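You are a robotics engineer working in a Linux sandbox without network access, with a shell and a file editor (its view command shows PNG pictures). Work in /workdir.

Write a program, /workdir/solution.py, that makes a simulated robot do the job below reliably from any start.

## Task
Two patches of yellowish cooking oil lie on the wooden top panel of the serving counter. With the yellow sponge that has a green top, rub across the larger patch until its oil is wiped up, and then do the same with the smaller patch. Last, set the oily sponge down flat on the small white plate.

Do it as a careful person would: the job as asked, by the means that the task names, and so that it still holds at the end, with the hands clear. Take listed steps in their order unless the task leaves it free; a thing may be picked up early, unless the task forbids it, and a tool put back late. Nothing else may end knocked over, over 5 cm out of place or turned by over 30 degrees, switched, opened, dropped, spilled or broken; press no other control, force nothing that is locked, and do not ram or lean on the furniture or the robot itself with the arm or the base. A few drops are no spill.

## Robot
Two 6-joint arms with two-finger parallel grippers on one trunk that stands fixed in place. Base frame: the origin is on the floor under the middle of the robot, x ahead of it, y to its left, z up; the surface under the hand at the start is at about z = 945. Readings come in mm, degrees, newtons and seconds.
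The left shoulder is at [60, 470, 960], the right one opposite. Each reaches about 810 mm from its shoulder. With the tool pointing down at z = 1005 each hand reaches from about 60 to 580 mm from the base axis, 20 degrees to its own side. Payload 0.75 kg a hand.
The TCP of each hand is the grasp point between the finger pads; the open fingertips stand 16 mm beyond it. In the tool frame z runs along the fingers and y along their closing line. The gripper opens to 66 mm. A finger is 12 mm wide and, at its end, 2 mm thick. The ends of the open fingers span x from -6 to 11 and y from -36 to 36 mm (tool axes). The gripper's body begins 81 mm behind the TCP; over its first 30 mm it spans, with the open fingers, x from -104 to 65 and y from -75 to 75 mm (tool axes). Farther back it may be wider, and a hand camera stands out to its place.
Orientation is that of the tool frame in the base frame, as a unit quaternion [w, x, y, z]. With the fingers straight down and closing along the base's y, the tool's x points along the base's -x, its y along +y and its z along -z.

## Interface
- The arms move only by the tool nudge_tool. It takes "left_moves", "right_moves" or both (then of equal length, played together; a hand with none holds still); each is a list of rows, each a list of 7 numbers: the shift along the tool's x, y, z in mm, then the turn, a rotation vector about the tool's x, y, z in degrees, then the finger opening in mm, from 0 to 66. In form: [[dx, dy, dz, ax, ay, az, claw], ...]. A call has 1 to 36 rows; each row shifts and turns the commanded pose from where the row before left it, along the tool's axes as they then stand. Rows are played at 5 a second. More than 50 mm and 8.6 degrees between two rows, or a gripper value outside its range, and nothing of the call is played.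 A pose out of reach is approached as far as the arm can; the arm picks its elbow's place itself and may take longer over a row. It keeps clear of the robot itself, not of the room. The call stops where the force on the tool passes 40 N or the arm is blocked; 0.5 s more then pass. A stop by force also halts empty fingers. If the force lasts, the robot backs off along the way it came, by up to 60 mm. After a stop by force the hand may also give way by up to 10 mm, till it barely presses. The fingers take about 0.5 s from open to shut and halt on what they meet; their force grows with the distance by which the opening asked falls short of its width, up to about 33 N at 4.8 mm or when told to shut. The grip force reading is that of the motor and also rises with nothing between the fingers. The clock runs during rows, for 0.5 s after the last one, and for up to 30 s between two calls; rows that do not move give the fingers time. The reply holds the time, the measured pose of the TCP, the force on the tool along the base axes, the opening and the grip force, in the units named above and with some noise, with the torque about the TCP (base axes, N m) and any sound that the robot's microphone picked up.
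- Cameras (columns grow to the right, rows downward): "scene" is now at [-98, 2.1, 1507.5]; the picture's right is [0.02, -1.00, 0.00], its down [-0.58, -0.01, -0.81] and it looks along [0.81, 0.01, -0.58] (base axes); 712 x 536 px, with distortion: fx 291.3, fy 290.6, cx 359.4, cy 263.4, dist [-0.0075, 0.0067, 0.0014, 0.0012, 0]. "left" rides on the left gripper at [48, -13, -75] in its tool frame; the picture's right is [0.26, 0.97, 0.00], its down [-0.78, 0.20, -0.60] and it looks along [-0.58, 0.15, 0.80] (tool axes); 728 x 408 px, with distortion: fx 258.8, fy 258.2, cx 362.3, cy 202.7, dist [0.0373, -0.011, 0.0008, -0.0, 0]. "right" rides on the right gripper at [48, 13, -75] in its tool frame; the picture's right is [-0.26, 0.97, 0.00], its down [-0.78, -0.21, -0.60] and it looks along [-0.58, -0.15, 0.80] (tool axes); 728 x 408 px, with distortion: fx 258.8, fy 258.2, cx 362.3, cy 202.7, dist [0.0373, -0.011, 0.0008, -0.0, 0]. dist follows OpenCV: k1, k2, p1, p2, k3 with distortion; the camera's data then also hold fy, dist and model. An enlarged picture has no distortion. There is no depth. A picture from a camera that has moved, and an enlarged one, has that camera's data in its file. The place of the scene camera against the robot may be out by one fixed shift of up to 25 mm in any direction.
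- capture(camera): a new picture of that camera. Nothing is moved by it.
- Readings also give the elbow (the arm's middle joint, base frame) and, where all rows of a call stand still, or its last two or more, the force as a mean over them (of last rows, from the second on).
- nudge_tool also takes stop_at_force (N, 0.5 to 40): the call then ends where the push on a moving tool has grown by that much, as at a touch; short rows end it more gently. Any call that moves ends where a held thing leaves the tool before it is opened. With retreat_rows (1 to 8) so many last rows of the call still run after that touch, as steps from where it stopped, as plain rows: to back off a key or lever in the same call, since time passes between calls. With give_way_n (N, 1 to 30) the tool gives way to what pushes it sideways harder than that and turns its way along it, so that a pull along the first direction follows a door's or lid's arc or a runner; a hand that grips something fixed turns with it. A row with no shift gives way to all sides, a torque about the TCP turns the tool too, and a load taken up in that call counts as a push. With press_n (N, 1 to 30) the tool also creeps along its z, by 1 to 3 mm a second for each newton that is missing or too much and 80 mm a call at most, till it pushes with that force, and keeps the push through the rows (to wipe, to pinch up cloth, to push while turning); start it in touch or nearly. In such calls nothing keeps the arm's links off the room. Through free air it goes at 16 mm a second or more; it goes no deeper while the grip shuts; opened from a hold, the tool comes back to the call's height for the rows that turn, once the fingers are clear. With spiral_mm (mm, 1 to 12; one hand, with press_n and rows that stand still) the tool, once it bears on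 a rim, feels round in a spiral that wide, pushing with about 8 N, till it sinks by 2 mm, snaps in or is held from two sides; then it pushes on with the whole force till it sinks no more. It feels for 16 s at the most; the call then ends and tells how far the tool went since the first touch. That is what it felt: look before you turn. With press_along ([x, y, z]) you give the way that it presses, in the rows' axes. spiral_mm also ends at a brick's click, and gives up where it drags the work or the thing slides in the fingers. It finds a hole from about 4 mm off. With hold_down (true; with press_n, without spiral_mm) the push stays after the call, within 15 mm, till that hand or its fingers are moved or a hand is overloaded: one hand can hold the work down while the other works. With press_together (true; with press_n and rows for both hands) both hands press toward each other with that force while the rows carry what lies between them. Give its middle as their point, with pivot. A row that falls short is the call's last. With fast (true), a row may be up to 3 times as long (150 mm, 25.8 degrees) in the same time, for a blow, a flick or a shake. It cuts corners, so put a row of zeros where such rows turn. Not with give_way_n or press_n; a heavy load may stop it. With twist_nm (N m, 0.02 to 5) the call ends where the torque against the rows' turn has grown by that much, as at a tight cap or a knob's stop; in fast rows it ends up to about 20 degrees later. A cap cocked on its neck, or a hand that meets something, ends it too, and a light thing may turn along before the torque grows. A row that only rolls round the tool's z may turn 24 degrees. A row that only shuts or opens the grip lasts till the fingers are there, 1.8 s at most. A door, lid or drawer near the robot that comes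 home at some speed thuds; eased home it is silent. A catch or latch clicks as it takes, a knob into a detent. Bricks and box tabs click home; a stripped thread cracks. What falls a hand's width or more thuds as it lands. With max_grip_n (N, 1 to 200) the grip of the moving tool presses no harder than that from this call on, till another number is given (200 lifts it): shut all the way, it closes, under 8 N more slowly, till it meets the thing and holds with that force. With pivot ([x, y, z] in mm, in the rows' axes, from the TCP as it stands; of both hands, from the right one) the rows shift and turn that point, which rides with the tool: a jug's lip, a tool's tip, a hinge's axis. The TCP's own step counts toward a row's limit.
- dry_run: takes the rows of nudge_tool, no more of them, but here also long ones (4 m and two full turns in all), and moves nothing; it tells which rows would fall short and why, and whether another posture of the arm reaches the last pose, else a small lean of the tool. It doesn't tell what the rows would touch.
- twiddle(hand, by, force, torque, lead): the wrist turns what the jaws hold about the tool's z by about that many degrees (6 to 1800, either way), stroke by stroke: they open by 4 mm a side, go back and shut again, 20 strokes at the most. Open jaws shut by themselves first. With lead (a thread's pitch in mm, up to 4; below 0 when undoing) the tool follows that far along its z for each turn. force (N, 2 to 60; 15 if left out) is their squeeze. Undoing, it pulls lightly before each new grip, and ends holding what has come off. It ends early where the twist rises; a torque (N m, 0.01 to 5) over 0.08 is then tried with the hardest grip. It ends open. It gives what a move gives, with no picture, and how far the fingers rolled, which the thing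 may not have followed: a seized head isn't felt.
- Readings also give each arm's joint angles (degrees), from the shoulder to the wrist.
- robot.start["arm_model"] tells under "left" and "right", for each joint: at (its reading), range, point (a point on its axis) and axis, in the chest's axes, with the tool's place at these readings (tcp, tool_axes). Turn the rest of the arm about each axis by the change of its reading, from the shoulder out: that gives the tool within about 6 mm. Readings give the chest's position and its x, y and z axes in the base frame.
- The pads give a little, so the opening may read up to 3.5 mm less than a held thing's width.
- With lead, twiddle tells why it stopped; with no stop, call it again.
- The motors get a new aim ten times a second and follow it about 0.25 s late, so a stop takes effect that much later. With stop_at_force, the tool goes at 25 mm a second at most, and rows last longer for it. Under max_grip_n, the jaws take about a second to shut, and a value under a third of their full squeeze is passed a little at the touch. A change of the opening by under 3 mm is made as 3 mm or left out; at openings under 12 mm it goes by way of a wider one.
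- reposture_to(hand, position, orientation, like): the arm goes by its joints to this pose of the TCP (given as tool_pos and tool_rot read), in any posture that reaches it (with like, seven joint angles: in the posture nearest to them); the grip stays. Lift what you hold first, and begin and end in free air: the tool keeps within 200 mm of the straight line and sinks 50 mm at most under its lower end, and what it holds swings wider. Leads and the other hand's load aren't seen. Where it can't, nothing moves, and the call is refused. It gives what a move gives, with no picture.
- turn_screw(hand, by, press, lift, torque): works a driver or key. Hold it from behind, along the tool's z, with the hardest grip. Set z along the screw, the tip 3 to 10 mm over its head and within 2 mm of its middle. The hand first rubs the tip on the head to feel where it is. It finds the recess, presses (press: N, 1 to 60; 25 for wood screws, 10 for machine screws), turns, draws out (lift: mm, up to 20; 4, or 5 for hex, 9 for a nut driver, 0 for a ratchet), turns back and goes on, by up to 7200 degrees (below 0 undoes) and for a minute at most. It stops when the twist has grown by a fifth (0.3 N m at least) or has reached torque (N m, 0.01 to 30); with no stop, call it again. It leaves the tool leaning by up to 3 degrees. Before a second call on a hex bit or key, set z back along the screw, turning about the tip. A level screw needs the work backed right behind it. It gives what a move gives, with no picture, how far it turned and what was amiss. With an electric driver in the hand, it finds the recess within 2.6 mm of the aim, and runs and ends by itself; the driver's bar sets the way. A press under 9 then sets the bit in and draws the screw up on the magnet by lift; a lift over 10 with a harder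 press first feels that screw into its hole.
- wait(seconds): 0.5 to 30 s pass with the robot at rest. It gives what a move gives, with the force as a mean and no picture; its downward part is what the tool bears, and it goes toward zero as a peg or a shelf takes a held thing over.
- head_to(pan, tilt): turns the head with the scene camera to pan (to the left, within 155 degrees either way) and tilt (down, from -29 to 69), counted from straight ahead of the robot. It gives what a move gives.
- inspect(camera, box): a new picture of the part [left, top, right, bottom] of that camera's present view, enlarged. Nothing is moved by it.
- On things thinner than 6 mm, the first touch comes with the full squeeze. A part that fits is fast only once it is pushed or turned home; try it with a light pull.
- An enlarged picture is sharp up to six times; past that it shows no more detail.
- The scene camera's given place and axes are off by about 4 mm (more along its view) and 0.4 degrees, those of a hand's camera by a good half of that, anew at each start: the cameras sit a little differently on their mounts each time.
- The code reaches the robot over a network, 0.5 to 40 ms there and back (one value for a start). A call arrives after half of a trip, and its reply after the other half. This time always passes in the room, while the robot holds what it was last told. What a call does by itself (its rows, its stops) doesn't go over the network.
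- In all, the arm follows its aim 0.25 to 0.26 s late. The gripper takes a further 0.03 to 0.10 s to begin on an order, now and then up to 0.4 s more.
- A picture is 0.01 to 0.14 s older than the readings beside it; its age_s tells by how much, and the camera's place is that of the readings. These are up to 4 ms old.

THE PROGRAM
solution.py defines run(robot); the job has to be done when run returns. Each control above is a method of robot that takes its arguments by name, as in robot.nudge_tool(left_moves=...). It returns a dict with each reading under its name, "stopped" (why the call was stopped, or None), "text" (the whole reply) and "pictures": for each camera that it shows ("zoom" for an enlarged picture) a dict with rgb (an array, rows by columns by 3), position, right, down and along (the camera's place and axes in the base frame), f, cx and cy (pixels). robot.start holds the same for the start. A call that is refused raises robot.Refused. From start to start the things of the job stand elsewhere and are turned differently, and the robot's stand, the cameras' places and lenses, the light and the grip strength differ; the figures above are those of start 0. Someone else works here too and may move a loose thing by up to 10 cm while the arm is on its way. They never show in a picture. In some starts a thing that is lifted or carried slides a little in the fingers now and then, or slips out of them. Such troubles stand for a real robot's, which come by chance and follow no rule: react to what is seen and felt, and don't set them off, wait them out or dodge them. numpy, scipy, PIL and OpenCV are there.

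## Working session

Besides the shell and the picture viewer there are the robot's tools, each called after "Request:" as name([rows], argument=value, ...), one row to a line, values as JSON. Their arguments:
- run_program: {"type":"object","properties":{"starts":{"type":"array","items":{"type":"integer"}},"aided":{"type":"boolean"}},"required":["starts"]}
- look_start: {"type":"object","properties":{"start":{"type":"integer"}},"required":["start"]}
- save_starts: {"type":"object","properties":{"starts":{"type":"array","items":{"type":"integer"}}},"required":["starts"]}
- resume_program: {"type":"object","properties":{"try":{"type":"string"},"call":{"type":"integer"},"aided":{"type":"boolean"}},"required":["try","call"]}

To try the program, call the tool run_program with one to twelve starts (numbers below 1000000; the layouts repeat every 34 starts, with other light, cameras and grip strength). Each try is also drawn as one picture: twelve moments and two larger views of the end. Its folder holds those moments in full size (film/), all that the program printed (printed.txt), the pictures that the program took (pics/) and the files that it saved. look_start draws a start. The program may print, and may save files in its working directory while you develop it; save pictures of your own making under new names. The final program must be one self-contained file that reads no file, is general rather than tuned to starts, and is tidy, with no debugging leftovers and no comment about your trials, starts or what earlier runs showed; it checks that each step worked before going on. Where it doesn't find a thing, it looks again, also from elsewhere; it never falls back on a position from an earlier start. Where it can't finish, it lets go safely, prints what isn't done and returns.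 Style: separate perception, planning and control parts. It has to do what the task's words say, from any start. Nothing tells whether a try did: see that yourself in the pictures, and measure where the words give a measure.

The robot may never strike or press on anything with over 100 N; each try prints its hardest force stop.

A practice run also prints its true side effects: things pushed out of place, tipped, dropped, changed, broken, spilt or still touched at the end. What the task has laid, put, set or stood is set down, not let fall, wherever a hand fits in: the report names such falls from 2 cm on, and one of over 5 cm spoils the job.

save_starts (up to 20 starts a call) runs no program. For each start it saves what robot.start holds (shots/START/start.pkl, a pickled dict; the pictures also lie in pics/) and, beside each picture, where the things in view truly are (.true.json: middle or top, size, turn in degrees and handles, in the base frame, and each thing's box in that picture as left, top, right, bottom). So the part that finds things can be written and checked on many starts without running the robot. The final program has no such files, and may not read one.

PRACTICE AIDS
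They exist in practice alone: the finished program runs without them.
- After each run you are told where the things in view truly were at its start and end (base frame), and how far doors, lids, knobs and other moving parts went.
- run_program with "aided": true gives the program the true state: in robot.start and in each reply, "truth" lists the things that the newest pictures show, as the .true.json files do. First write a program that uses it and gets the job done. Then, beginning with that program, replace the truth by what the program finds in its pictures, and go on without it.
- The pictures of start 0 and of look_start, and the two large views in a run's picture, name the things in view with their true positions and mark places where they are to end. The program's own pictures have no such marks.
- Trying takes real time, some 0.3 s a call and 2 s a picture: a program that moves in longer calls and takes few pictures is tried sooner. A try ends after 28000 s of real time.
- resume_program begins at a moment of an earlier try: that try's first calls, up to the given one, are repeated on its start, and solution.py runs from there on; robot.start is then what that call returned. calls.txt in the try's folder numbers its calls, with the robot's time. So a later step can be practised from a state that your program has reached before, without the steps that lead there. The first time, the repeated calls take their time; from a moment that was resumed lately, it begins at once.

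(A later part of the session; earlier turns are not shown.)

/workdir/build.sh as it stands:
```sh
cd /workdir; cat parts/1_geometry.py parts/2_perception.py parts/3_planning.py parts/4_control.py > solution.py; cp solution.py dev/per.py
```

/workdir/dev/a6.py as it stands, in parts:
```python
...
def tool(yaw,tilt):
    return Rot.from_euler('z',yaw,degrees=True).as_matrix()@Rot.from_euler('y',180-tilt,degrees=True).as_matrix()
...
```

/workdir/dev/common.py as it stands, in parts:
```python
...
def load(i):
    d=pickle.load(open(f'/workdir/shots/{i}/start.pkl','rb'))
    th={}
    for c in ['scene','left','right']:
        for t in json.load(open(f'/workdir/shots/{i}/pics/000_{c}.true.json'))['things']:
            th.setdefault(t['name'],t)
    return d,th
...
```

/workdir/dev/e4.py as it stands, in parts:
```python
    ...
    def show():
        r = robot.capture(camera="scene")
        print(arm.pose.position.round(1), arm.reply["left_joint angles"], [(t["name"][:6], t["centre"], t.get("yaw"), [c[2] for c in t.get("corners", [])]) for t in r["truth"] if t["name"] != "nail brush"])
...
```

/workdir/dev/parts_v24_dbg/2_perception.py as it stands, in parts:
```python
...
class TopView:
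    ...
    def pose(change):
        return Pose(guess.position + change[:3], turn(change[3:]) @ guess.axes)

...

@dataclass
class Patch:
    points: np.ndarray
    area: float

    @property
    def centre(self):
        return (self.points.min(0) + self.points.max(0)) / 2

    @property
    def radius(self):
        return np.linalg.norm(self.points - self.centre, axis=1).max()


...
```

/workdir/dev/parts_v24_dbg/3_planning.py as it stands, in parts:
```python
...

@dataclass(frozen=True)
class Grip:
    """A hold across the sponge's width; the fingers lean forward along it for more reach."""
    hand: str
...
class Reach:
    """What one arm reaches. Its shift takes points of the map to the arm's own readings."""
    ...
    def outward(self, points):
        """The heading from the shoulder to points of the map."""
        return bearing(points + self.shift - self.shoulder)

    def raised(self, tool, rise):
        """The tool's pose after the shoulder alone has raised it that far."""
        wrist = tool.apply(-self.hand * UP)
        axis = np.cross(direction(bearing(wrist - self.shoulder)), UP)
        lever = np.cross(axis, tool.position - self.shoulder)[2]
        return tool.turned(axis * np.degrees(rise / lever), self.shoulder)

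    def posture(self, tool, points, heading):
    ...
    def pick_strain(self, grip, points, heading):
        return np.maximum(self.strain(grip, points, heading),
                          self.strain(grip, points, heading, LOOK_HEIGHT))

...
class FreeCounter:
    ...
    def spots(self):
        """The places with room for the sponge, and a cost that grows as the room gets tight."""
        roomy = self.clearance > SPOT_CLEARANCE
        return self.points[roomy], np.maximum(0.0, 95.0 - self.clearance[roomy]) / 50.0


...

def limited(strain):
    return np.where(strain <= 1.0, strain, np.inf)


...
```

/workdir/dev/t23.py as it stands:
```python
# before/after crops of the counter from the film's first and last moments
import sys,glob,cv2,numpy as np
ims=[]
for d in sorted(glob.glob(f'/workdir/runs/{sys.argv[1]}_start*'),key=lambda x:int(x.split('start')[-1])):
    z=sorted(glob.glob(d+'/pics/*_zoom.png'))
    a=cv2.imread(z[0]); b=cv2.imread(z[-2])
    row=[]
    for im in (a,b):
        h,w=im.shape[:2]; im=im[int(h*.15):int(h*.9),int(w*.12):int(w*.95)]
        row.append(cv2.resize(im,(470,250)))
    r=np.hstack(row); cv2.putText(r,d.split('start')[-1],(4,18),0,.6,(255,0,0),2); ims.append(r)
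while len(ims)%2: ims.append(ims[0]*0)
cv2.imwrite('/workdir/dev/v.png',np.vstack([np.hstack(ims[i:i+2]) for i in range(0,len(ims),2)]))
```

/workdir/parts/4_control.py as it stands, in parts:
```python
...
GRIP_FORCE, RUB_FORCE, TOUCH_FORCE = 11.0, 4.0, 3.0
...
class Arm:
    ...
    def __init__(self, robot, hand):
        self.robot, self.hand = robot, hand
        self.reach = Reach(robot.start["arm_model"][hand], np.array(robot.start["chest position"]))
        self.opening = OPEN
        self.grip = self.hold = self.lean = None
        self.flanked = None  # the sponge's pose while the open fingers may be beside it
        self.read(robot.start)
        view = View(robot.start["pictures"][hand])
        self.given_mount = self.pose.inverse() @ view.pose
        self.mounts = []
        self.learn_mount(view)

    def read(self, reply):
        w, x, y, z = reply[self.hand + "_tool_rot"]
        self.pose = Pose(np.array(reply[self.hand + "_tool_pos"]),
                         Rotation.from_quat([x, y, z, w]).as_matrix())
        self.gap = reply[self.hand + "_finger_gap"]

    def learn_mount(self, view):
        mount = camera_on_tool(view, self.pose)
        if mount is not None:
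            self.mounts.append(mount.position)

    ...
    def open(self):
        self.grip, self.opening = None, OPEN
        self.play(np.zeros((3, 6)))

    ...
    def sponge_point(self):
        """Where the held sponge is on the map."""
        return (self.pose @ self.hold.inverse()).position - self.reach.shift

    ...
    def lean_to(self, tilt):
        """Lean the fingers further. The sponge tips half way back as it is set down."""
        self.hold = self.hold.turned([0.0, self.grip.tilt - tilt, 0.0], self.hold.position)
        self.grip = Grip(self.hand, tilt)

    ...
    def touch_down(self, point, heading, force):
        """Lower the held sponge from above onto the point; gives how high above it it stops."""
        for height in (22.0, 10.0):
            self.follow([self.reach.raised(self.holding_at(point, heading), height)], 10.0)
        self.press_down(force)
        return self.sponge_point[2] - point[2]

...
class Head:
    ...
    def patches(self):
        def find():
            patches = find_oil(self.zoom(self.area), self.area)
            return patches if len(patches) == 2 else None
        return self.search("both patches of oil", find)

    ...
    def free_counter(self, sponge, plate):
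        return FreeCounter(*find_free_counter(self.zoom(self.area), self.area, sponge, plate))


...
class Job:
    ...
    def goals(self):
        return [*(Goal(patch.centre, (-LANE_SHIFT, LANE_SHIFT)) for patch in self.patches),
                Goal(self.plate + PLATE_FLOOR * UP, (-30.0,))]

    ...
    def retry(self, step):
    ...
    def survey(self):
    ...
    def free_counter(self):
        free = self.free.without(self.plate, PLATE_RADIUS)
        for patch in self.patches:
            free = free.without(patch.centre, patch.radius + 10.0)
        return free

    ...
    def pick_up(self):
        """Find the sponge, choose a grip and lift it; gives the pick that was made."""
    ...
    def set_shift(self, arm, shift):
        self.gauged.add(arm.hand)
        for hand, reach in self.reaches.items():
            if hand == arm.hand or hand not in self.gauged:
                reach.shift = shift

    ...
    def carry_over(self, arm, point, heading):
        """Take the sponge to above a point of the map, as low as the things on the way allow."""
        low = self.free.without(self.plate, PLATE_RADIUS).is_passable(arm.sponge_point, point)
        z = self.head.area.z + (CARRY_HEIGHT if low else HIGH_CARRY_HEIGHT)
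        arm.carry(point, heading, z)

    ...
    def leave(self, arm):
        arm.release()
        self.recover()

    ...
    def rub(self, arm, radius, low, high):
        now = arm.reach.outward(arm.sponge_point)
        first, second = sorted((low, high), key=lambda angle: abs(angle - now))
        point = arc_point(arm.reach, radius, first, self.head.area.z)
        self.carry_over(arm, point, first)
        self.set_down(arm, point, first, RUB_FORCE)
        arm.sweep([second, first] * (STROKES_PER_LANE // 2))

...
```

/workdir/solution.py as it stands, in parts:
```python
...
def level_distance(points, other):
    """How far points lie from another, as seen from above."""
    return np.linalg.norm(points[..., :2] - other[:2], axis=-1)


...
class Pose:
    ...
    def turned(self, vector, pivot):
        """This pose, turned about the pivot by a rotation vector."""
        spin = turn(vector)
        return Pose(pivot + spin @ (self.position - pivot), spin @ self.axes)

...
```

```bash
cd /workdir && sed -n '/^# The job/,$p' solution.py
```

```text
# The job
# ---------------------------------------------------------------------------------------

class Job:
    """The steps of the job, each checked before the next."""

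    def __init__(self, robot):
        self.robot = robot
        self.head = Head(robot)
        self.arms = {hand: Arm(robot, hand) for hand in HANDS}
        self.reaches = {hand: arm.reach for hand, arm in self.arms.items()}
        self.gauged = set()
        self.relay_cost = 0.9
        self.was_set_on_plate = False
        self.patches, self.plate, self.free = [], None, None
        self.to_do = ["wipe up the larger patch", "wipe up the smaller patch",
                      "set the sponge down on the plate"]

    @property
    def holder(self):
        return next((arm for arm in self.arms.values() if arm.grip), None)

    @property
    def goals(self):
        return [*(Goal(patch.centre, (-LANE_SHIFT, LANE_SHIFT)) for patch in self.patches),
                Goal(self.plate + PLATE_FLOOR * UP, (-30.0,))]

    def run(self):
        self.retry(self.survey)
        while self.patches:
            self.retry(self.wipe)
            self.patches.pop(0)
            print("done:", self.to_do.pop(0))
        self.retry(self.lay_on_plate)
        print("done:", self.to_do.pop(0))

    def retry(self, step):
        for _ in range(ATTEMPTS):
            try:
                return step()
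            except (Setback, self.robot.Refused) as trouble:
                print("trying again:", trouble)
                self.recover()
        raise GiveUp("too many setbacks")

    def recover(self):
        """Lift a held sponge clear and take empty hands out of the way."""
        for arm in self.arms.values():
            for _ in range(ATTEMPTS):
                try:
                    if arm.grip:
                        arm.lift(self.head.area.z + CARRY_HEIGHT)
                    else:
                        arm.park()
                    break
                except (Setback, self.robot.Refused) as trouble:
                    print("while drawing back:", trouble)

    def survey(self):
        for arm in self.arms.values():
            arm.park()
        self.head.measure_level()
        for reach in self.reaches.values():
            reach.shift = (COUNTER_Z - self.head.area.z) * UP
        self.plate, _ = self.head.plate()
        self.patches = self.head.patches()

    def free_counter(self):
        free = self.free.without(self.plate, PLATE_RADIUS)
        for patch in self.patches:
            free = free.without(patch.centre, patch.radius + 10.0)
        return free

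    def locate_plate(self):
        """Find the plate again. While the hand may hide it, a new place has to show twice."""
        sightings = [self.plate]
        steps = self.step_aside(self.holder, self.plate, PLATE_RADIUS + 60.0) if self.holder else ()
        for _ in chain([None], steps):
            found = self.head.plate_near(self.plate, 110.0)
            if found and level_distance(np.array(sightings), found[0]).min() < 10.0:
                break
            sightings += [found[0]] if found else []
        else:
            found = self.head.plate()
        self.plate = found[0]

    def take_sponge(self, serves):
        """The arm that holds the sponge with a grip that serves, after a relay if need be."""
        for _ in range(4):
            for_relay = not self.holder and self.pick_up().for_relay
            self.locate_plate()
            if not for_relay and serves(self.holder):
                return self.holder
            self.relay(self.holder)
        raise GiveUp("no grip on the sponge reaches the place")

    def pick_up(self):
        """Find the sponge, choose a grip and lift it; gives the pick that was made."""
        self.locate_plate()
        sponge = self.head.sponge(self.plate)
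        self.free = self.head.free_counter(sponge.position, self.plate)
        pick = None
        for _ in range(4):
            plan = plan_pick(self.reaches, sponge, self.goals, self.free_counter(),
                             self.relay_cost, pick and pick.grip.hand)
            if plan is None:
                raise GiveUp("the sponge is out of reach")
            if plan == pick:
                break
            if pick and pick.grip.hand != plan.grip.hand:
                self.arms[pick.grip.hand].park()
            pick, seen = plan, self.gauge(plan.grip, plan.heading, sponge)
        arm = self.arms[pick.grip.hand]
        seen = arm.straddle(seen, pick.grip)
        self.set_shift(arm, seen.position - sponge.position)
        arm.close_on(seen, pick.grip)
        self.was_set_on_plate = False
        arm.lift(self.head.area.z + CARRY_HEIGHT)
        return pick

    def set_shift(self, arm, shift):
        self.gauged.add(arm.hand)
        for hand, reach in self.reaches.items():
            if hand == arm.hand or hand not in self.gauged:
                reach.shift = shift

    def gauge(self, grip, heading, sponge):
        """Bring the hand over the sponge; gives the sponge's pose as that arm reads it."""
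        arm = self.arms[grip.hand]
        expected = Pose.level(sponge.position + arm.reach.shift, heading)
        arm.move(expected @ grip.pose(LOOK_HEIGHT), 15.0)
        view = arm.look(tips_are_free=True)
        if sponge_has_moved(self.head.zoom(Area.around(sponge.position, 180.0)), sponge):
            raise Setback("the sponge has been moved")
        seen = fit_sponge(view, green_outline(view), expected, 30.0, 5.0)
        if seen is None or np.linalg.norm(seen.position - expected.position) > 60.0:
            raise Setback("the hand camera doesn't see the sponge where it should be")
        self.set_shift(arm, seen.position - sponge.position)
        return seen

    def carry_over(self, arm, point, heading):
        """Take the sponge to above a point of the map, as low as the things on the way allow."""
        low = self.free.without(self.plate, PLATE_RADIUS).is_passable(arm.sponge_point, point)
        z = self.head.area.z + (CARRY_HEIGHT if low else HIGH_CARRY_HEIGHT)
        arm.carry(point, heading, z)

    def step_aside(self, arm, centre, radius):
        """Hold the sponge in one place after another that should leave this circle in view."""
        for point in plan_steps_aside(arm.reach, arm.grip, arm.sponge_point, self.head.eye,
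                                      centre, radius, self.free):
            self.carry_over(arm, point, arm.reach.outward(point))
            yield

    def set_down(self, arm, point, heading, force):
        """Bring the held sponge to bear on a point of the map."""
        height = arm.touch_down(point, heading, force)
        if height > 18.0:
            raise Setback("the sponge came down on something")

    def leave(self, arm):
        arm.release()
        self.recover()

    def relay(self, arm):
        """Lay the sponge on the counter where a better grip can take it."""
        _, point, heading = plan_relay(self.reaches, arm.grip, arm.sponge_point, self.goals,
                                       self.free_counter())
        if point is None:
            raise GiveUp("no grip on the sponge reaches the place")
        self.carry_over(arm, point, heading)
        self.set_down(arm, point, heading, TOUCH_FORCE)
        self.leave(arm)
        self.relay_cost += 1.0

    def wipe(self):
        """Rub the first patch, and then what is left of it, until the wood is clean."""
        oil, film_rounds = self.patches[0].points, 0
        for _ in range(7):
            arm = self.take_sponge(lambda arm: self.lanes(arm, oil))
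            for lane in self.lanes(arm, oil):
                self.rub(arm, *lane)
            oil, film = self.leftovers(arm)
            if not len(oil):
                if not len(film) or film_rounds == 2:
                    return
                film_rounds += 1
            oil = np.vstack([oil, film])
        raise GiveUp("some oil does not come off")

    def leftovers(self, arm):
        """The oil and film left of the first patch. What moves with the arm is only its shadow."""
        patch, *others = self.patches
        earlier = None
        for _ in self.step_aside(arm, patch.centre, patch.radius + 70.0):
            found = self.head.leftovers(patch, others)
            if found and earlier:
                return map(common_points, found, earlier)
            if found and not any(map(len, found)):
                return found
            earlier = found or earlier
        if earlier:
            return earlier
        raise Setback("the wiped place is hidden")

    def lanes(self, arm, oil):
        rim = self.plate + PLATE_RADIUS * direction(np.arange(0.0, 360.0, 5.0))
        obstacles = np.vstack([rim, *(patch.points for patch in self.patches[1:])])
        return plan_lanes(arm.reach, arm.grip, oil, obstacles)

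    def rub(self, arm, radius, low, high):
        now = arm.reach.outward(arm.sponge_point)
        first, second = sorted((low, high), key=lambda angle: abs(angle - now))
        point = arc_point(arm.reach, radius, first, self.head.area.z)
        self.carry_over(arm, point, first)
        self.set_down(arm, point, first, RUB_FORCE)
        arm.sweep([second, first] * (STROKES_PER_LANE // 2))

    def lay_on_plate(self):
        """Lay the sponge on the plate, and look at how it lies."""
        if self.holder or not (self.was_set_on_plate and self.lies_in_plate()):
            self.set_on_plate()
            if not self.lies_in_plate():
                raise Setback("the sponge doesn't lie flat in the plate")

    def set_on_plate(self):
        """Set the sponge down in the middle of the plate and let go."""
        arm = self.take_sponge(lambda arm: self.plate_aim(arm) is not None)
        point, tilt = self.plate_aim(arm)
        heading = arm.reach.outward(point)
        expected = pitched_sponge(point, heading, (tilt - arm.grip.tilt) / 2)
        arm.lean_to(tilt)
        for _ in range(3):
            self.carry_over(arm, point, heading)
            self.check_plate()
            self.set_down(arm, point, heading, TOUCH_FORCE)
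            self.check_plate()
            seen = self.head.held_sponge(expected)
            if seen is None or min(level_distance(seen.position, place)
                                   for place in (point, self.plate)) < 8.0:
                break
            arm.reach.shift = arm.reach.shift - 0.8 * (seen.position - expected.position)
        self.was_set_on_plate = True
        self.leave(arm)

    def lies_in_plate(self):
        self.locate_plate()
        sponge = self.head.sponge(self.plate)
        slant = np.degrees(np.arccos(sponge.axes[2, 2]))
        return level_distance(sponge.position, self.plate) < 24.0 and slant < 6.0

    def plate_aim(self, arm):
        return plan_plate_aim(arm.reach, arm.grip, self.plate)

    def check_plate(self):
        """Make sure that what shows of the plate beside the hand is still in its place."""
        found = self.head.plate_near(self.plate, 110.0)
        if found and np.linalg.norm(found[0] - self.plate) > 8.0:
            raise Setback("the plate has been moved")

    def let_go(self):
        """Lay a held sponge on the nearest free place of the counter and clear the hands."""
        arm = self.holder
        if arm:
            try:
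                points, _ = self.free_counter().spots()
                headings = arm.reach.outward(points)
                cost = np.linalg.norm(points - arm.sponge_point, axis=1) + limited(
                    arm.reach.pick_strain(arm.grip, points, headings))
                if len(points) and np.isfinite(cost.min()):
                    point, heading = points[cost.argmin()], headings[cost.argmin()]
                    self.carry_over(arm, point, heading)
                else:
                    point, heading = np.r_[arm.sponge_point[:2], self.head.area.z], arm.pose.heading
                arm.touch_down(point, heading, TOUCH_FORCE)
                arm.release()
            except (Setback, self.robot.Refused) as trouble:
                print("while laying the sponge down:", trouble)
            arm.grip = None
        self.recover()


def run(robot):
    job = Job(robot)
    try:
        job.run()
    except GiveUp as reason:
        job.let_go()
        print(f"Stopped: {reason}. Not done: {'; '.join(job.to_do)}.")
```

```bash
cd /workdir && python3 - <<'EOF'
def edit(p, pairs):
    s=open(p).read()
    for a,b in pairs:
        assert s.count(a)==1,(a,s.count(a))
        s=s.replace(a,b)
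    open(p,'w').write(s)

s=open('parts/3_planning.py').read().rstrip('\n')+'\n\n\n'
open('parts/3_planning.py','w').write(s)
edit('parts/3_planning.py',[
('''def limited(strain):
''','''def limited(strain):
    """The strain as a cost, endless beyond the arm's limits."""
'''),
('''@dataclass
class FreeCounter:
''','''@dataclass
class FreeCounter:
    """Points of the counter, each with its distance to the nearest edge or thing."""
'''),
('''@dataclass(frozen=True)
class Pick:
''','''def plan_nearest_spot(reach, grip, start, free):
    """The nearest free place where this grip can lay the sponge, or None."""
    points, _ = free.spots()
    cost = level_distance(points, start) + limited(
        reach.pick_strain(grip, points, reach.outward(points)))
    return points[cost.argmin()] if np.isfinite(cost).any() else None


@dataclass(frozen=True)
class Pick:
'''),
('''        return tool.turned(axis * np.degrees(rise / lever), self.shoulder)
''','''        return tool.turned(axis * np.degrees(rise / lever), self.shoulder)
'''),
])
edit('parts/2_perception.py',[
('''class Patch:
''','''class Patch:
    """A patch of oil: the points of the map that it covers, and its area."""
'''),
])
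edit('parts/4_control.py',[
('''        arm = self.holder
        if arm:
            try:
                points, _ = self.free_counter().spots()
                headings = arm.reach.outward(points)
                cost = np.linalg.norm(points - arm.sponge_point, axis=1) + limited(
                    arm.reach.pick_strain(arm.grip, points, headings))
                if len(points) and np.isfinite(cost.min()):
                    point, heading = points[cost.argmin()], headings[cost.argmin()]
                    self.carry_over(arm, point, heading)
                else:
                    point, heading = np.r_[arm.sponge_point[:2], self.head.area.z], arm.pose.heading
                arm.touch_down(point, heading, TOUCH_FORCE)
''','''        arm = self.holder
        if arm:
            point = plan_nearest_spot(arm.reach, arm.grip, arm.sponge_point, self.free_counter())
            if point is None:
                point = np.r_[arm.sponge_point[:2], self.head.area.z]
            heading = arm.reach.outward(point)
            try:
                self.carry_over(arm, point, heading)
                arm.touch_down(point, heading, TOUCH_FORCE)
'''),
('''            for_relay = not self.holder and self.pick_up().for_relay
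''','''            for_relay = False
            if not self.holder:
                for_relay = self.pick_up().for_relay
'''),
('''    def survey(self):
''','''    def survey(self):
        """With both hands out of the view, map the plate and the two patches."""
'''),
('''    def set_shift(self, arm, shift):
''','''    def set_shift(self, arm, shift):
        """Tie this arm to the map. An arm not yet gauged borrows the same shift."""
'''),
('''    def rub(self, arm, radius, low, high):
''','''    def rub(self, arm, radius, low, high):
        """Press the sponge on at the lane's nearer end and rub to and fro along it."""
'''),
('''    def goals(self):
''','''    def goals(self):
        """The places that the sponge still has to reach, in their order."""
'''),
('''    def retry(self, step):
''','''    def retry(self, step):
        """Do a step; after a setback, draw back and begin it afresh."""
'''),
('''    def leave(self, arm):
''','''    def leave(self, arm):
        """Let go of the resting sponge and take the hand away."""
'''),
('''    def learn_mount(self, view):
''','''    def learn_mount(self, view):
        """Note where the hand camera sits on the tool, if both open fingertips show."""
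'''),
('''        self.hold = self.hold.turned(''','''        self.hold = self.hold.turned('''),
('''        self.grip = self.hold = self.lean = None
        self.flanked = None  # the sponge's pose while the open fingers may be beside it
''','''        self.grip = None     # the grip on the sponge, while it is held
        self.hold = None     # the tool's pose in the held sponge's frame
        self.lean = None     # how a level sponge reads, seen outward from the shoulder
        self.flanked = None  # the sponge's pose, while the open fingers may be beside it
'''),
('''        self.to_do = [''','''        self.to_do = ['''),
])
EOF
sh build.sh; awk 'length>100{print FILENAME": "FNR": "length}' solution.py; python3 -c "import ast;ast.parse(open('solution.py').read())"; grep -n "#" solution.py | grep -v "# ---"; python3 - <<'EOF'
import re
s=open('/workdir/solution.py').read()
print(re.findall(r'\n{4,}',s), repr(s[-80:]), [w for w in ('trial','start 0','run 0','DBG','truth','open(') if w in s])
print([l for l in s.split('\n') if 'open(' in l])
EOF
cd dev && python3 - <<'EOF'
import numpy as np, pickle, per
st=pickle.load(open('/workdir/shots/0/start.pkl','rb'))
r=per.Reach(st['arm_model']['left'],np.array(st['chest position']))
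g=per.Grip('left',30.0)
print(per.plan_nearest_spot(r,g,np.array([400,100,980.]),per.FreeCounter(np.empty((0,3)),np.empty(0))))
print(per.plan_nearest_spot(r,g,np.array([400,100,980.]),per.FreeCounter(np.array([[400,200,945.],[1400,0,945.]]),np.array([90.,90]))))
EOF
```

```text
25:# Geometry
140:# Perception
487:# Planning
780:# Control
807:        self.grip = None     # the grip on the sponge, while it is held
808:        self.hold = None     # the tool's pose in the held sponge's frame
809:        self.lean = None     # how a level sponge reads, seen outward from the shoulder
810:        self.flanked = None  # the sponge's pose, while the open fingers may be beside it
1187:# The job
[] 'let_go()\n        print(f"Stopped: {reason}. Not done: {\'; \'.join(job.to_do)}.")\n' ['open(']
['    def open(self):', '                self.open()', '        self.open()', '            self.open()']
None
[400. 200. 945.]
```

Request:
run_program(starts=[408,409,410,411,412,413,414,415,416,417,418,419])

```text
start 408: the program ran to its end; ended at 216 s after 150 calls; force stops 0; side effects: none; picture: runs/035_start408/film.png
truly, at the start (base frame, mm): sponge middle [356.0, 199.0, 961.0]; small tea plate middle [543.0, -51.0, 955.0], turned -113.0 degrees; nail brush middle [500.0, -300.0, 962.0], turned -90.0 degrees
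truly, at the end (base frame, mm): sponge middle [548.0, -48.0, 967.0]; small tea plate middle [543.0, -51.0, 955.0], turned -113.0 degrees; nail brush middle [500.0, -300.0, 962.0], turned -90.0 degrees
done: wipe up the larger patch
done: wipe up the smaller patch
done: set the sponge down on the plate

start 409: the program ran to its end; ended at 266 s after 213 calls; force stops 0; side effects: none; picture: runs/035_start409/film.png
truly, at the start (base frame, mm): sponge middle [394.0, 71.0, 961.0]; small tea plate middle [513.0, -249.0, 955.0], turned 110.0 degrees; nail brush middle [500.0, -450.0, 962.0], turned -90.0 degrees
truly, at the end (base frame, mm): sponge middle [514.0, -252.0, 967.0]; small tea plate middle [513.0, -249.0, 955.0], turned 110.0 degrees; nail brush middle [500.0, -450.0, 962.0], turned -90.0 degrees
done: wipe up the larger patch
done: wipe up the smaller patch
done: set the sponge down on the plate

start 410: the program ran to its end; ended at 279 s after 238 calls; force stops 0; side effects: none; picture: runs/035_start410/film.png
truly, at the start (base frame, mm): sponge middle [395.0, 138.0, 961.0]; small tea plate middle [565.0, 62.0, 955.0], turned 119.0 degrees; nail brush middle [550.0, -350.0, 962.0], turned -90.0 degrees
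truly, at the end (base frame, mm): sponge middle [565.0, 64.0, 967.0]; small tea plate middle [565.0, 62.0, 955.0], turned 119.0 degrees; nail brush middle [550.0, -350.0, 962.0], turned -90.0 degrees
done: wipe up the larger patch
done: wipe up the smaller patch
done: set the sponge down on the plate

start 411: the program ran to its end; ended at 198 s after 145 calls; force stops 0; side effects: none; picture: runs/035_start411/film.png
truly, at the start (base frame, mm): sponge middle [303.0, 72.0, 961.0]; small tea plate middle [567.0, -206.0, 955.0], turned -88.0 degrees; nail brush middle [500.0, -400.0, 962.0], turned -90.0 degrees
truly, at the end (base frame, mm): sponge middle [572.0, -208.0, 967.0]; small tea plate middle [567.0, -206.0, 955.0], turned -88.0 degrees; nail brush middle [500.0, -400.0, 962.0], turned -90.0 degrees
done: wipe up the larger patch
done: wipe up the smaller patch
done: set the sponge down on the plate

start 412: the program ran to its end; ended at 249 s after 200 calls; force stops 0; side effects: none; picture: runs/035_start412/film.png
truly, at the start (base frame, mm): sponge middle [460.0, -29.0, 961.0]; small tea plate middle [556.0, -229.0, 955.0], turned -112.0 degrees; nail brush middle [500.0, -500.0, 962.0], turned -90.0 degrees
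truly, at the end (base frame, mm): sponge middle [557.0, -230.0, 967.0]; small tea plate middle [556.0, -229.0, 955.0], turned -112.0 degrees; nail brush middle [500.0, -500.0, 962.0], turned -90.0 degrees
done: wipe up the larger patch
done: wipe up the smaller patch
done: set the sponge down on the plate

start 413: the program ran to its end; ended at 197 s after 143 calls; force stops 0; side effects: none; picture: runs/035_start413/film.png
truly, at the start (base frame, mm): sponge middle [457.0, 244.0, 961.0]; small tea plate middle [586.0, 24.0, 955.0], turned 128.0 degrees; nail brush middle [550.0, -250.0, 962.0], turned -90.0 degrees
truly, at the end (base frame, mm): sponge middle [591.0, 23.0, 967.0]; small tea plate middle [586.0, 24.0, 955.0], turned 128.0 degrees; nail brush middle [550.0, -250.0, 962.0], turned -90.0 degrees
done: wipe up the larger patch
done: wipe up the smaller patch
done: set the sponge down on the plate

start 414: the program ran to its end; ended at 210 s after 144 calls; force stops 0; side effects: none; picture: runs/035_start414/film.png
truly, at the start (base frame, mm): sponge middle [306.0, 124.0, 961.0]; small tea plate middle [593.0, -16.0, 955.0], turned -44.0 degrees; nail brush middle [500.0, -400.0, 962.0], turned -90.0 degrees
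truly, at the end (base frame, mm): sponge middle [593.0, -11.0, 967.0]; small tea plate middle [593.0, -16.0, 955.0], turned -44.0 degrees; nail brush middle [500.0, -400.0, 962.0], turned -90.0 degrees
done: wipe up the larger patch
done: wipe up the smaller patch
done: set the sponge down on the plate

start 415: the program ran to its end; ended at 267 s after 206 calls; force stops 0; side effects: none; picture: runs/035_start415/film.png
truly, at the start (base frame, mm): sponge middle [479.0, 190.0, 961.0]; small tea plate middle [604.0, 16.0, 955.0], turned 16.0 degrees; nail brush middle [550.0, -350.0, 962.0], turned -90.0 degrees
truly, at the end (base frame, mm): sponge middle [607.0, 16.0, 967.0]; small tea plate middle [604.0, 16.0, 955.0], turned 16.0 degrees; nail brush middle [550.0, -350.0, 962.0], turned -90.0 degrees
done: wipe up the larger patch
done: wipe up the smaller patch
done: set the sponge down on the plate

start 416: the program ran to its end; ended at 195 s after 145 calls; force stops 0; side effects: none; picture: runs/035_start416/film.png
truly, at the start (base frame, mm): sponge middle [381.0, -58.0, 961.0]; small tea plate middle [606.0, -241.0, 955.0], turned 128.0 degrees; nail brush middle [500.0, -500.0, 962.0], turned -90.0 degrees
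truly, at the end (base frame, mm): sponge middle [611.0, -240.0, 967.0]; small tea plate middle [606.0, -241.0, 955.0], turned 128.0 degrees; nail brush middle [500.0, -500.0, 962.0], turned -90.0 degrees
done: wipe up the larger patch
done: wipe up the smaller patch
done: set the sponge down on the plate

start 417: the program ran to its end; ended at 210 s after 156 calls; force stops 0; side effects: none; picture: runs/035_start417/film.png
truly, at the start (base frame, mm): sponge middle [405.0, -24.0, 961.0]; small tea plate middle [592.0, -245.0, 955.0], turned -163.0 degrees; nail brush middle [550.0, -500.0, 962.0], turned -90.0 degrees
truly, at the end (base frame, mm): sponge middle [596.0, -251.0, 967.0]; small tea plate middle [592.0, -245.0, 955.0], turned -163.0 degrees; nail brush middle [550.0, -500.0, 962.0], turned -90.0 degrees
done: wipe up the larger patch
done: wipe up the smaller patch
done: set the sponge down on the plate

start 418: the program ran to its end; ended at 242 s after 208 calls; force stops 0; side effects: none; picture: runs/035_start418/film.png
truly, at the start (base frame, mm): sponge middle [394.0, -26.0, 961.0]; small tea plate middle [571.0, -264.0, 955.0], turned -73.0 degrees; nail brush middle [500.0, -500.0, 962.0], turned -90.0 degrees
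truly, at the end (base frame, mm): sponge middle [579.0, -266.0, 967.0]; small tea plate middle [571.0, -264.0, 955.0], turned -73.0 degrees; nail brush middle [500.0, -500.0, 962.0], turned -90.0 degrees
done: wipe up the larger patch
done: wipe up the smaller patch
done: set the sponge down on the plate

start 419: the program ran to its end; ended at 200 s after 145 calls; force stops 0; side effects: none; picture: runs/035_start419/film.png
truly, at the start (base frame, mm): sponge middle [391.0, 79.0, 961.0]; small tea plate middle [682.0, -154.0, 955.0], turned 178.0 degrees; nail brush middle [600.0, -400.0, 962.0], turned -90.0 degrees
truly, at the end (base frame, mm): sponge middle [683.0, -154.0, 967.0]; small tea plate middle [682.0, -154.0, 955.0], turned 178.0 degrees; nail brush middle [600.0, -400.0, 962.0], turned -90.0 degrees
done: wipe up the larger patch
done: wipe up the smaller patch
done: set the sponge down on the plate
```

```bash
cd /workdir && cp solution.py dev/solution_v25.py; md5sum solution.py; cd dev; python3 t23.py 035
```

```text
c90ab38e3a088f4ed655c1ee313c8b19  solution.py
```

View /workdir/dev/v.png

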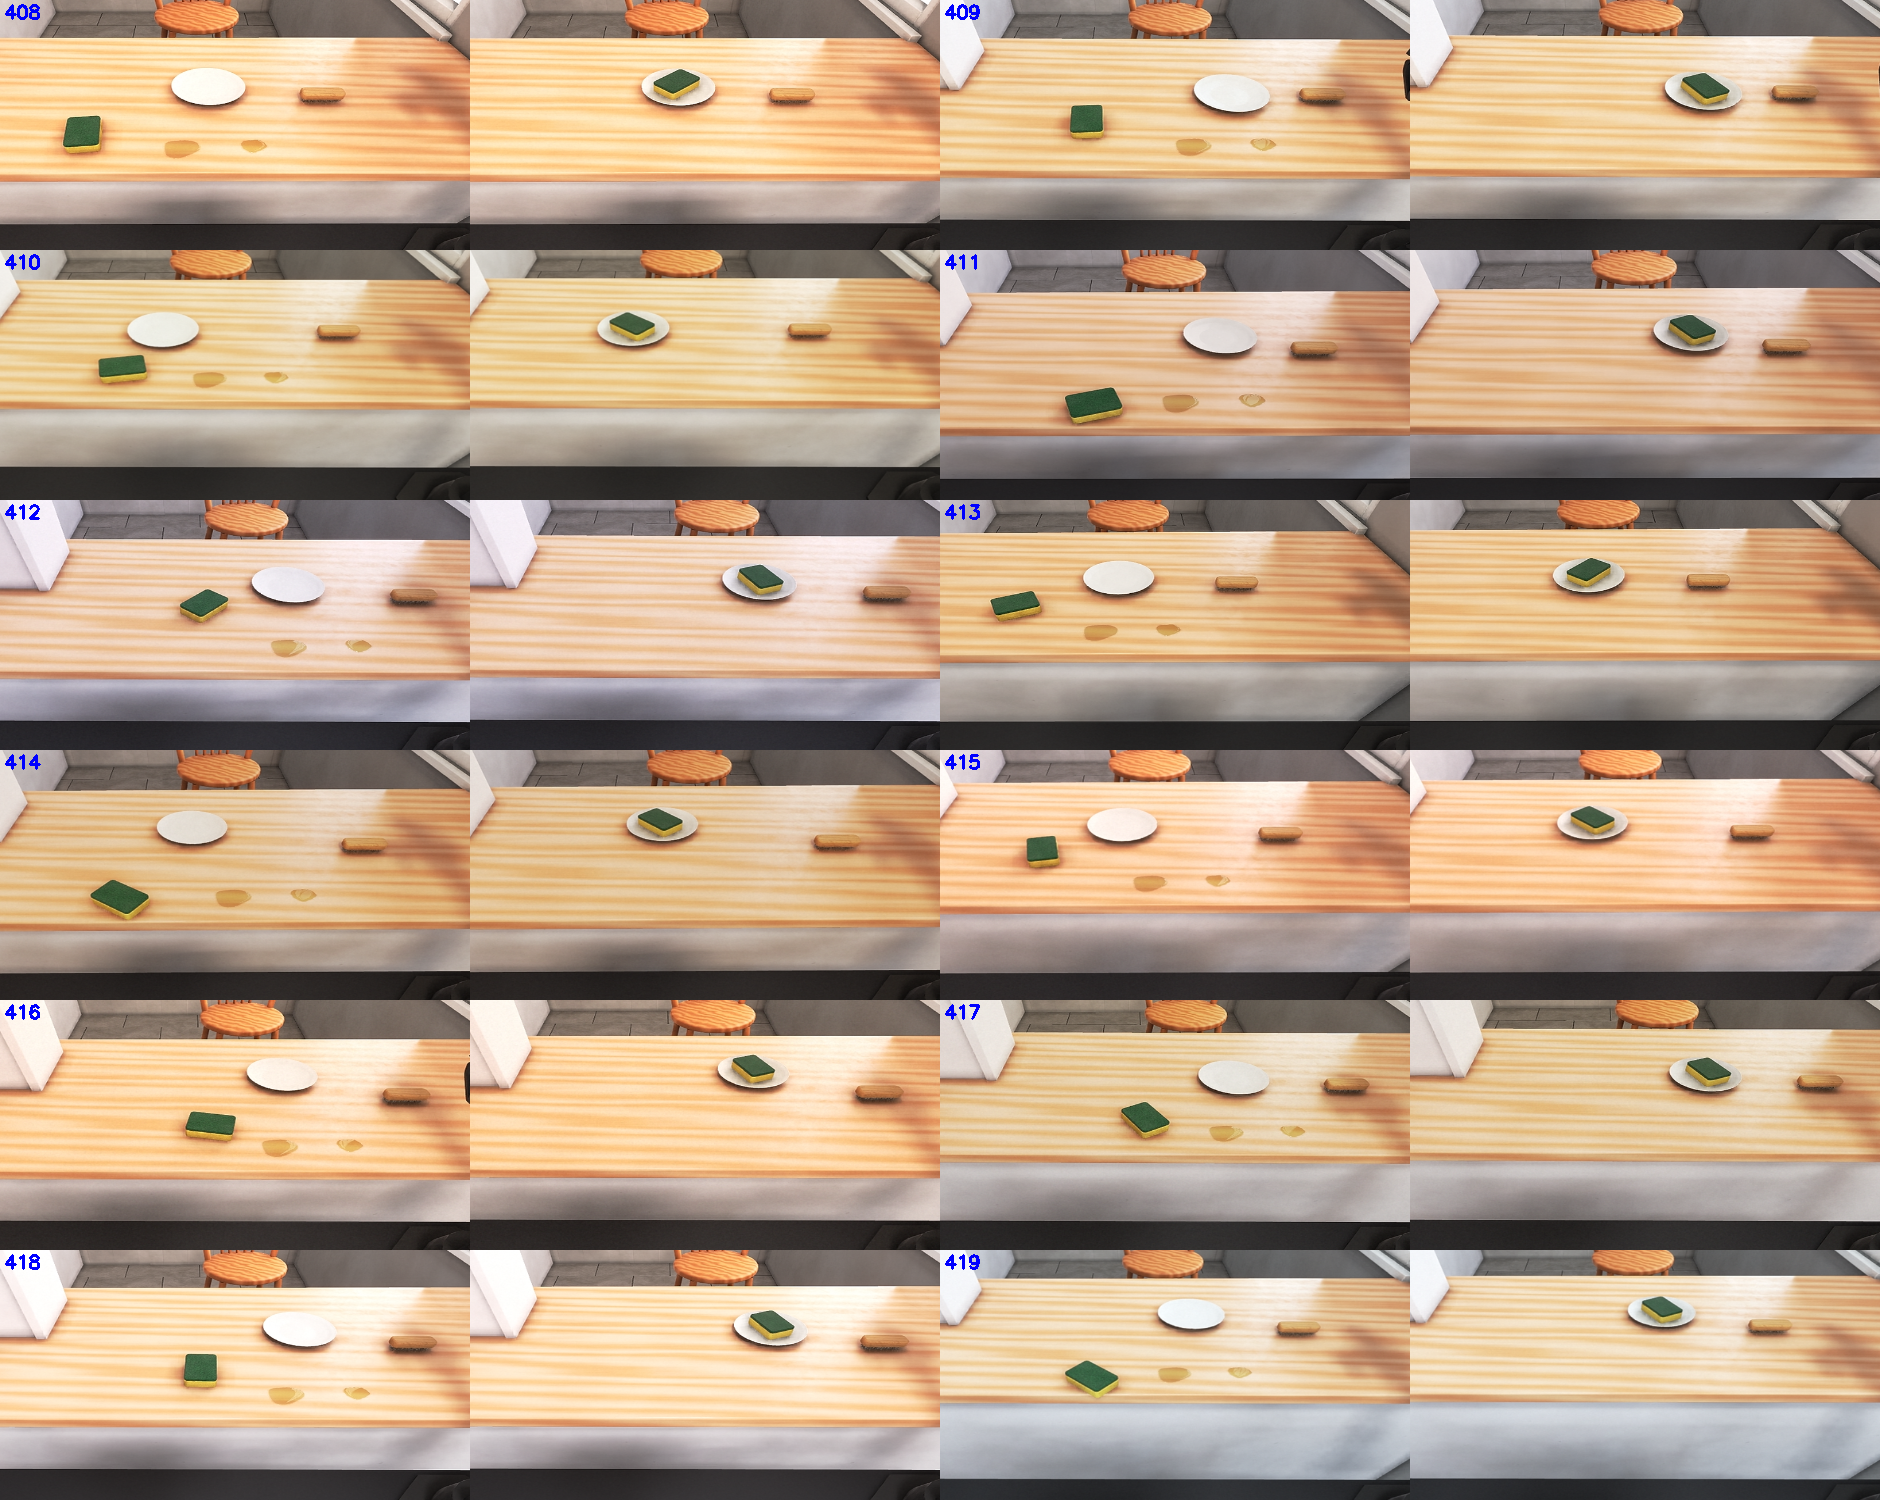

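Request:
run_program(starts=[34012,68013,102014,136015,170016,204017,238018,272019,306020,340021,374022,408023])

```text
start 34012: the program ran to its end; ended at 188 s after 138 calls; force stops 0; side effects: none; picture: runs/036_start34012/film.png
truly, at the start (base frame, mm): sponge middle [336.0, 260.0, 961.0]; small tea plate middle [578.0, 186.0, 955.0], turned 110.0 degrees; nail brush middle [500.0, -200.0, 962.0], turned -90.0 degrees
truly, at the end (base frame, mm): sponge middle [581.0, 180.0, 967.0]; small tea plate middle [578.0, 186.0, 955.0], turned 110.0 degrees; nail brush middle [500.0, -200.0, 962.0], turned -90.0 degrees
done: wipe up the larger patch
done: wipe up the smaller patch
done: set the sponge down on the plate

start 68013: the program ran to its end; ended at 260 s after 213 calls; force stops 0; side effects: none; picture: runs/036_start68013/film.png
truly, at the start (base frame, mm): sponge middle [373.0, 66.0, 961.0]; small tea plate middle [596.0, -177.0, 955.0], turned 45.0 degrees; nail brush middle [550.0, -500.0, 962.0], turned -90.0 degrees
truly, at the end (base frame, mm): sponge middle [599.0, -176.0, 967.0]; small tea plate middle [596.0, -177.0, 955.0], turned 45.0 degrees; nail brush middle [550.0, -500.0, 962.0], turned -90.0 degrees
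done: wipe up the larger patch
done: wipe up the smaller patch
done: set the sponge down on the plate

start 102014: the program ran to its end; ended at 258 s after 197 calls; force stops 0; side effects: none; picture: runs/036_start102014/film.png
truly, at the start (base frame, mm): sponge middle [388.0, 164.0, 961.0]; small tea plate middle [556.0, 15.0, 955.0], turned 88.0 degrees; nail brush middle [500.0, -400.0, 962.0], turned -90.0 degrees
truly, at the end (base frame, mm): sponge middle [558.0, 18.0, 967.0]; small tea plate middle [556.0, 15.0, 955.0], turned 88.0 degrees; nail brush middle [500.0, -400.0, 962.0], turned -90.0 degrees
done: wipe up the larger patch
done: wipe up the smaller patch
done: set the sponge down on the plate

start 136015: the program ran to its end; ended at 252 s after 186 calls; force stops 5, the hardest at 40 N; side effects: none; picture: runs/036_start136015/film.png
truly, at the start (base frame, mm): sponge middle [469.0, 272.0, 961.0]; small tea plate middle [644.0, -23.0, 955.0], turned -88.0 degrees; nail brush middle [650.0, -250.0, 962.0], turned -90.0 degrees
truly, at the end (base frame, mm): sponge middle [644.0, -20.0, 967.0]; small tea plate middle [644.0, -23.0, 955.0], turned -88.0 degrees
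done: wipe up the larger patch
done: wipe up the smaller patch
trying again: stopped in row 3 (left hand): the force on the tool passed its limit at 40 N (the readings are from after the stop); the commanded pose is now the measured one
trying again: stopped in row 3 (left hand): the force on the tool passed its limit at 40 N (the readings are from after the stop); the commanded pose is now the measured one
while drawing back: stopped in row 2 (left hand): the force on the tool passed its limit at 40 N (the readings are from after the stop); the commanded pose is now the measured one
trying again: stopped in row 3 (left hand): the force on the tool passed its limit at 40 N (the readings are from after the stop); the commanded pose is now the measured one
trying again: stopped in row 3 (left hand): the force on the tool passed its limit at 40 N (the readings are from after the stop); the commanded pose is now the measured one
done: set the sponge down on the plate

start 170016: the program ran to its end; ended at 204 s after 149 calls; force stops 0; side effects: none; picture: runs/036_start170016/film.png
truly, at the start (base frame, mm): sponge middle [404.0, 41.0, 961.0]; small tea plate middle [614.0, 5.0, 955.0], turned -131.0 degrees
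truly, at the end (base frame, mm): sponge middle [611.0, 11.0, 967.0]; small tea plate middle [614.0, 5.0, 955.0], turned -131.0 degrees; nail brush middle [600.0, -400.0, 962.0], turned -90.0 degrees
done: wipe up the larger patch
done: wipe up the smaller patch
done: set the sponge down on the plate

start 204017: the program ran to its end; ended at 221 s after 188 calls; force stops 0; side effects: none; picture: runs/036_start204017/film.png
truly, at the start (base frame, mm): sponge middle [306.0, 229.0, 961.0]; small tea plate middle [500.0, 71.0, 955.0], turned -156.0 degrees; nail brush middle [500.0, -300.0, 962.0], turned -90.0 degrees
truly, at the end (base frame, mm): sponge middle [497.0, 72.0, 967.0]; small tea plate middle [500.0, 71.0, 955.0], turned -156.0 degrees; nail brush middle [500.0, -300.0, 962.0], turned -90.0 degrees
done: wipe up the larger patch
done: wipe up the smaller patch
done: set the sponge down on the plate

start 238018: the program ran to its end; ended at 300 s after 236 calls; force stops 0; side effects: none; picture: runs/036_start238018/film.png
truly, at the start (base frame, mm): sponge middle [442.0, -41.0, 961.0]; small tea plate middle [544.0, -245.0, 955.0], turned 179.0 degrees; nail brush middle [550.0, -500.0, 962.0], turned -90.0 degrees
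truly, at the end (base frame, mm): sponge middle [544.0, -242.0, 967.0]; small tea plate middle [544.0, -245.0, 955.0], turned 179.0 degrees; nail brush middle [550.0, -500.0, 962.0], turned -90.0 degrees
done: wipe up the larger patch
done: wipe up the smaller patch
done: set the sponge down on the plate

start 272019: the program ran to its end; ended at 229 s after 162 calls; force stops 0; side effects: none; picture: runs/036_start272019/film.png
truly, at the start (base frame, mm): sponge middle [311.0, 168.0, 961.0]; small tea plate middle [543.0, -202.0, 955.0], turned -165.0 degrees; nail brush middle [500.0, -400.0, 962.0], turned -90.0 degrees
truly, at the end (base frame, mm): sponge middle [539.0, -202.0, 967.0]; small tea plate middle [543.0, -202.0, 955.0], turned -165.0 degrees; nail brush middle [500.0, -400.0, 962.0], turned -90.0 degrees
done: wipe up the larger patch
done: wipe up the smaller patch
done: set the sponge down on the plate

start 306020: the program ran to its end; ended at 195 s after 145 calls; force stops 0; side effects: none; picture: runs/036_start306020/film.png
truly, at the start (base frame, mm): sponge middle [347.0, 10.0, 961.0]; small tea plate middle [570.0, -167.0, 955.0], turned 105.0 degrees; nail brush middle [550.0, -450.0, 962.0], turned -90.0 degrees
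truly, at the end (base frame, mm): sponge middle [572.0, -165.0, 967.0]; small tea plate middle [570.0, -167.0, 955.0], turned 105.0 degrees; nail brush middle [550.0, -450.0, 962.0], turned -90.0 degrees
done: wipe up the larger patch
done: wipe up the smaller patch
done: set the sponge down on the plate

start 340021: the program ran to its end; ended at 201 s after 149 calls; force stops 0; side effects: none; picture: runs/036_start340021/film.png
truly, at the start (base frame, mm): sponge middle [300.0, 134.0, 961.0]; small tea plate middle [540.0, 31.0, 955.0], turned 19.0 degrees; nail brush middle [500.0, -300.0, 962.0], turned -90.0 degrees
truly, at the end (base frame, mm): sponge middle [542.0, 30.0, 967.0]; small tea plate middle [540.0, 31.0, 955.0], turned 19.0 degrees; nail brush middle [500.0, -300.0, 962.0], turned -90.0 degrees
done: wipe up the larger patch
done: wipe up the smaller patch
done: set the sponge down on the plate

start 374022: the program ran to its end; ended at 255 s after 172 calls; force stops 0; side effects: none; picture: runs/036_start374022/film.png
truly, at the start (base frame, mm): sponge middle [298.0, 247.0, 961.0]; small tea plate middle [558.0, 105.0, 955.0], turned -129.0 degrees; nail brush middle [500.0, -300.0, 962.0], turned -90.0 degrees
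truly, at the end (base frame, mm): sponge middle [554.0, 104.0, 967.0]; small tea plate middle [558.0, 105.0, 955.0], turned -129.0 degrees; nail brush middle [500.0, -300.0, 962.0], turned -90.0 degrees
done: wipe up the larger patch
done: wipe up the smaller patch
done: set the sponge down on the plate

start 408023: the program ran to its end; ended at 277 s after 213 calls; force stops 0; side effects: none; picture: runs/036_start408023/film.png
truly, at the start (base frame, mm): sponge middle [556.0, 53.0, 961.0]; small tea plate middle [702.0, -114.0, 955.0], turned 171.0 degrees
truly, at the end (base frame, mm): sponge middle [705.0, -115.0, 967.0]; small tea plate middle [702.0, -114.0, 955.0], turned 171.0 degrees; nail brush middle [600.0, -400.0, 962.0], turned -90.0 degrees
done: wipe up the larger patch
done: wipe up the smaller patch
done: set the sponge down on the plate
```

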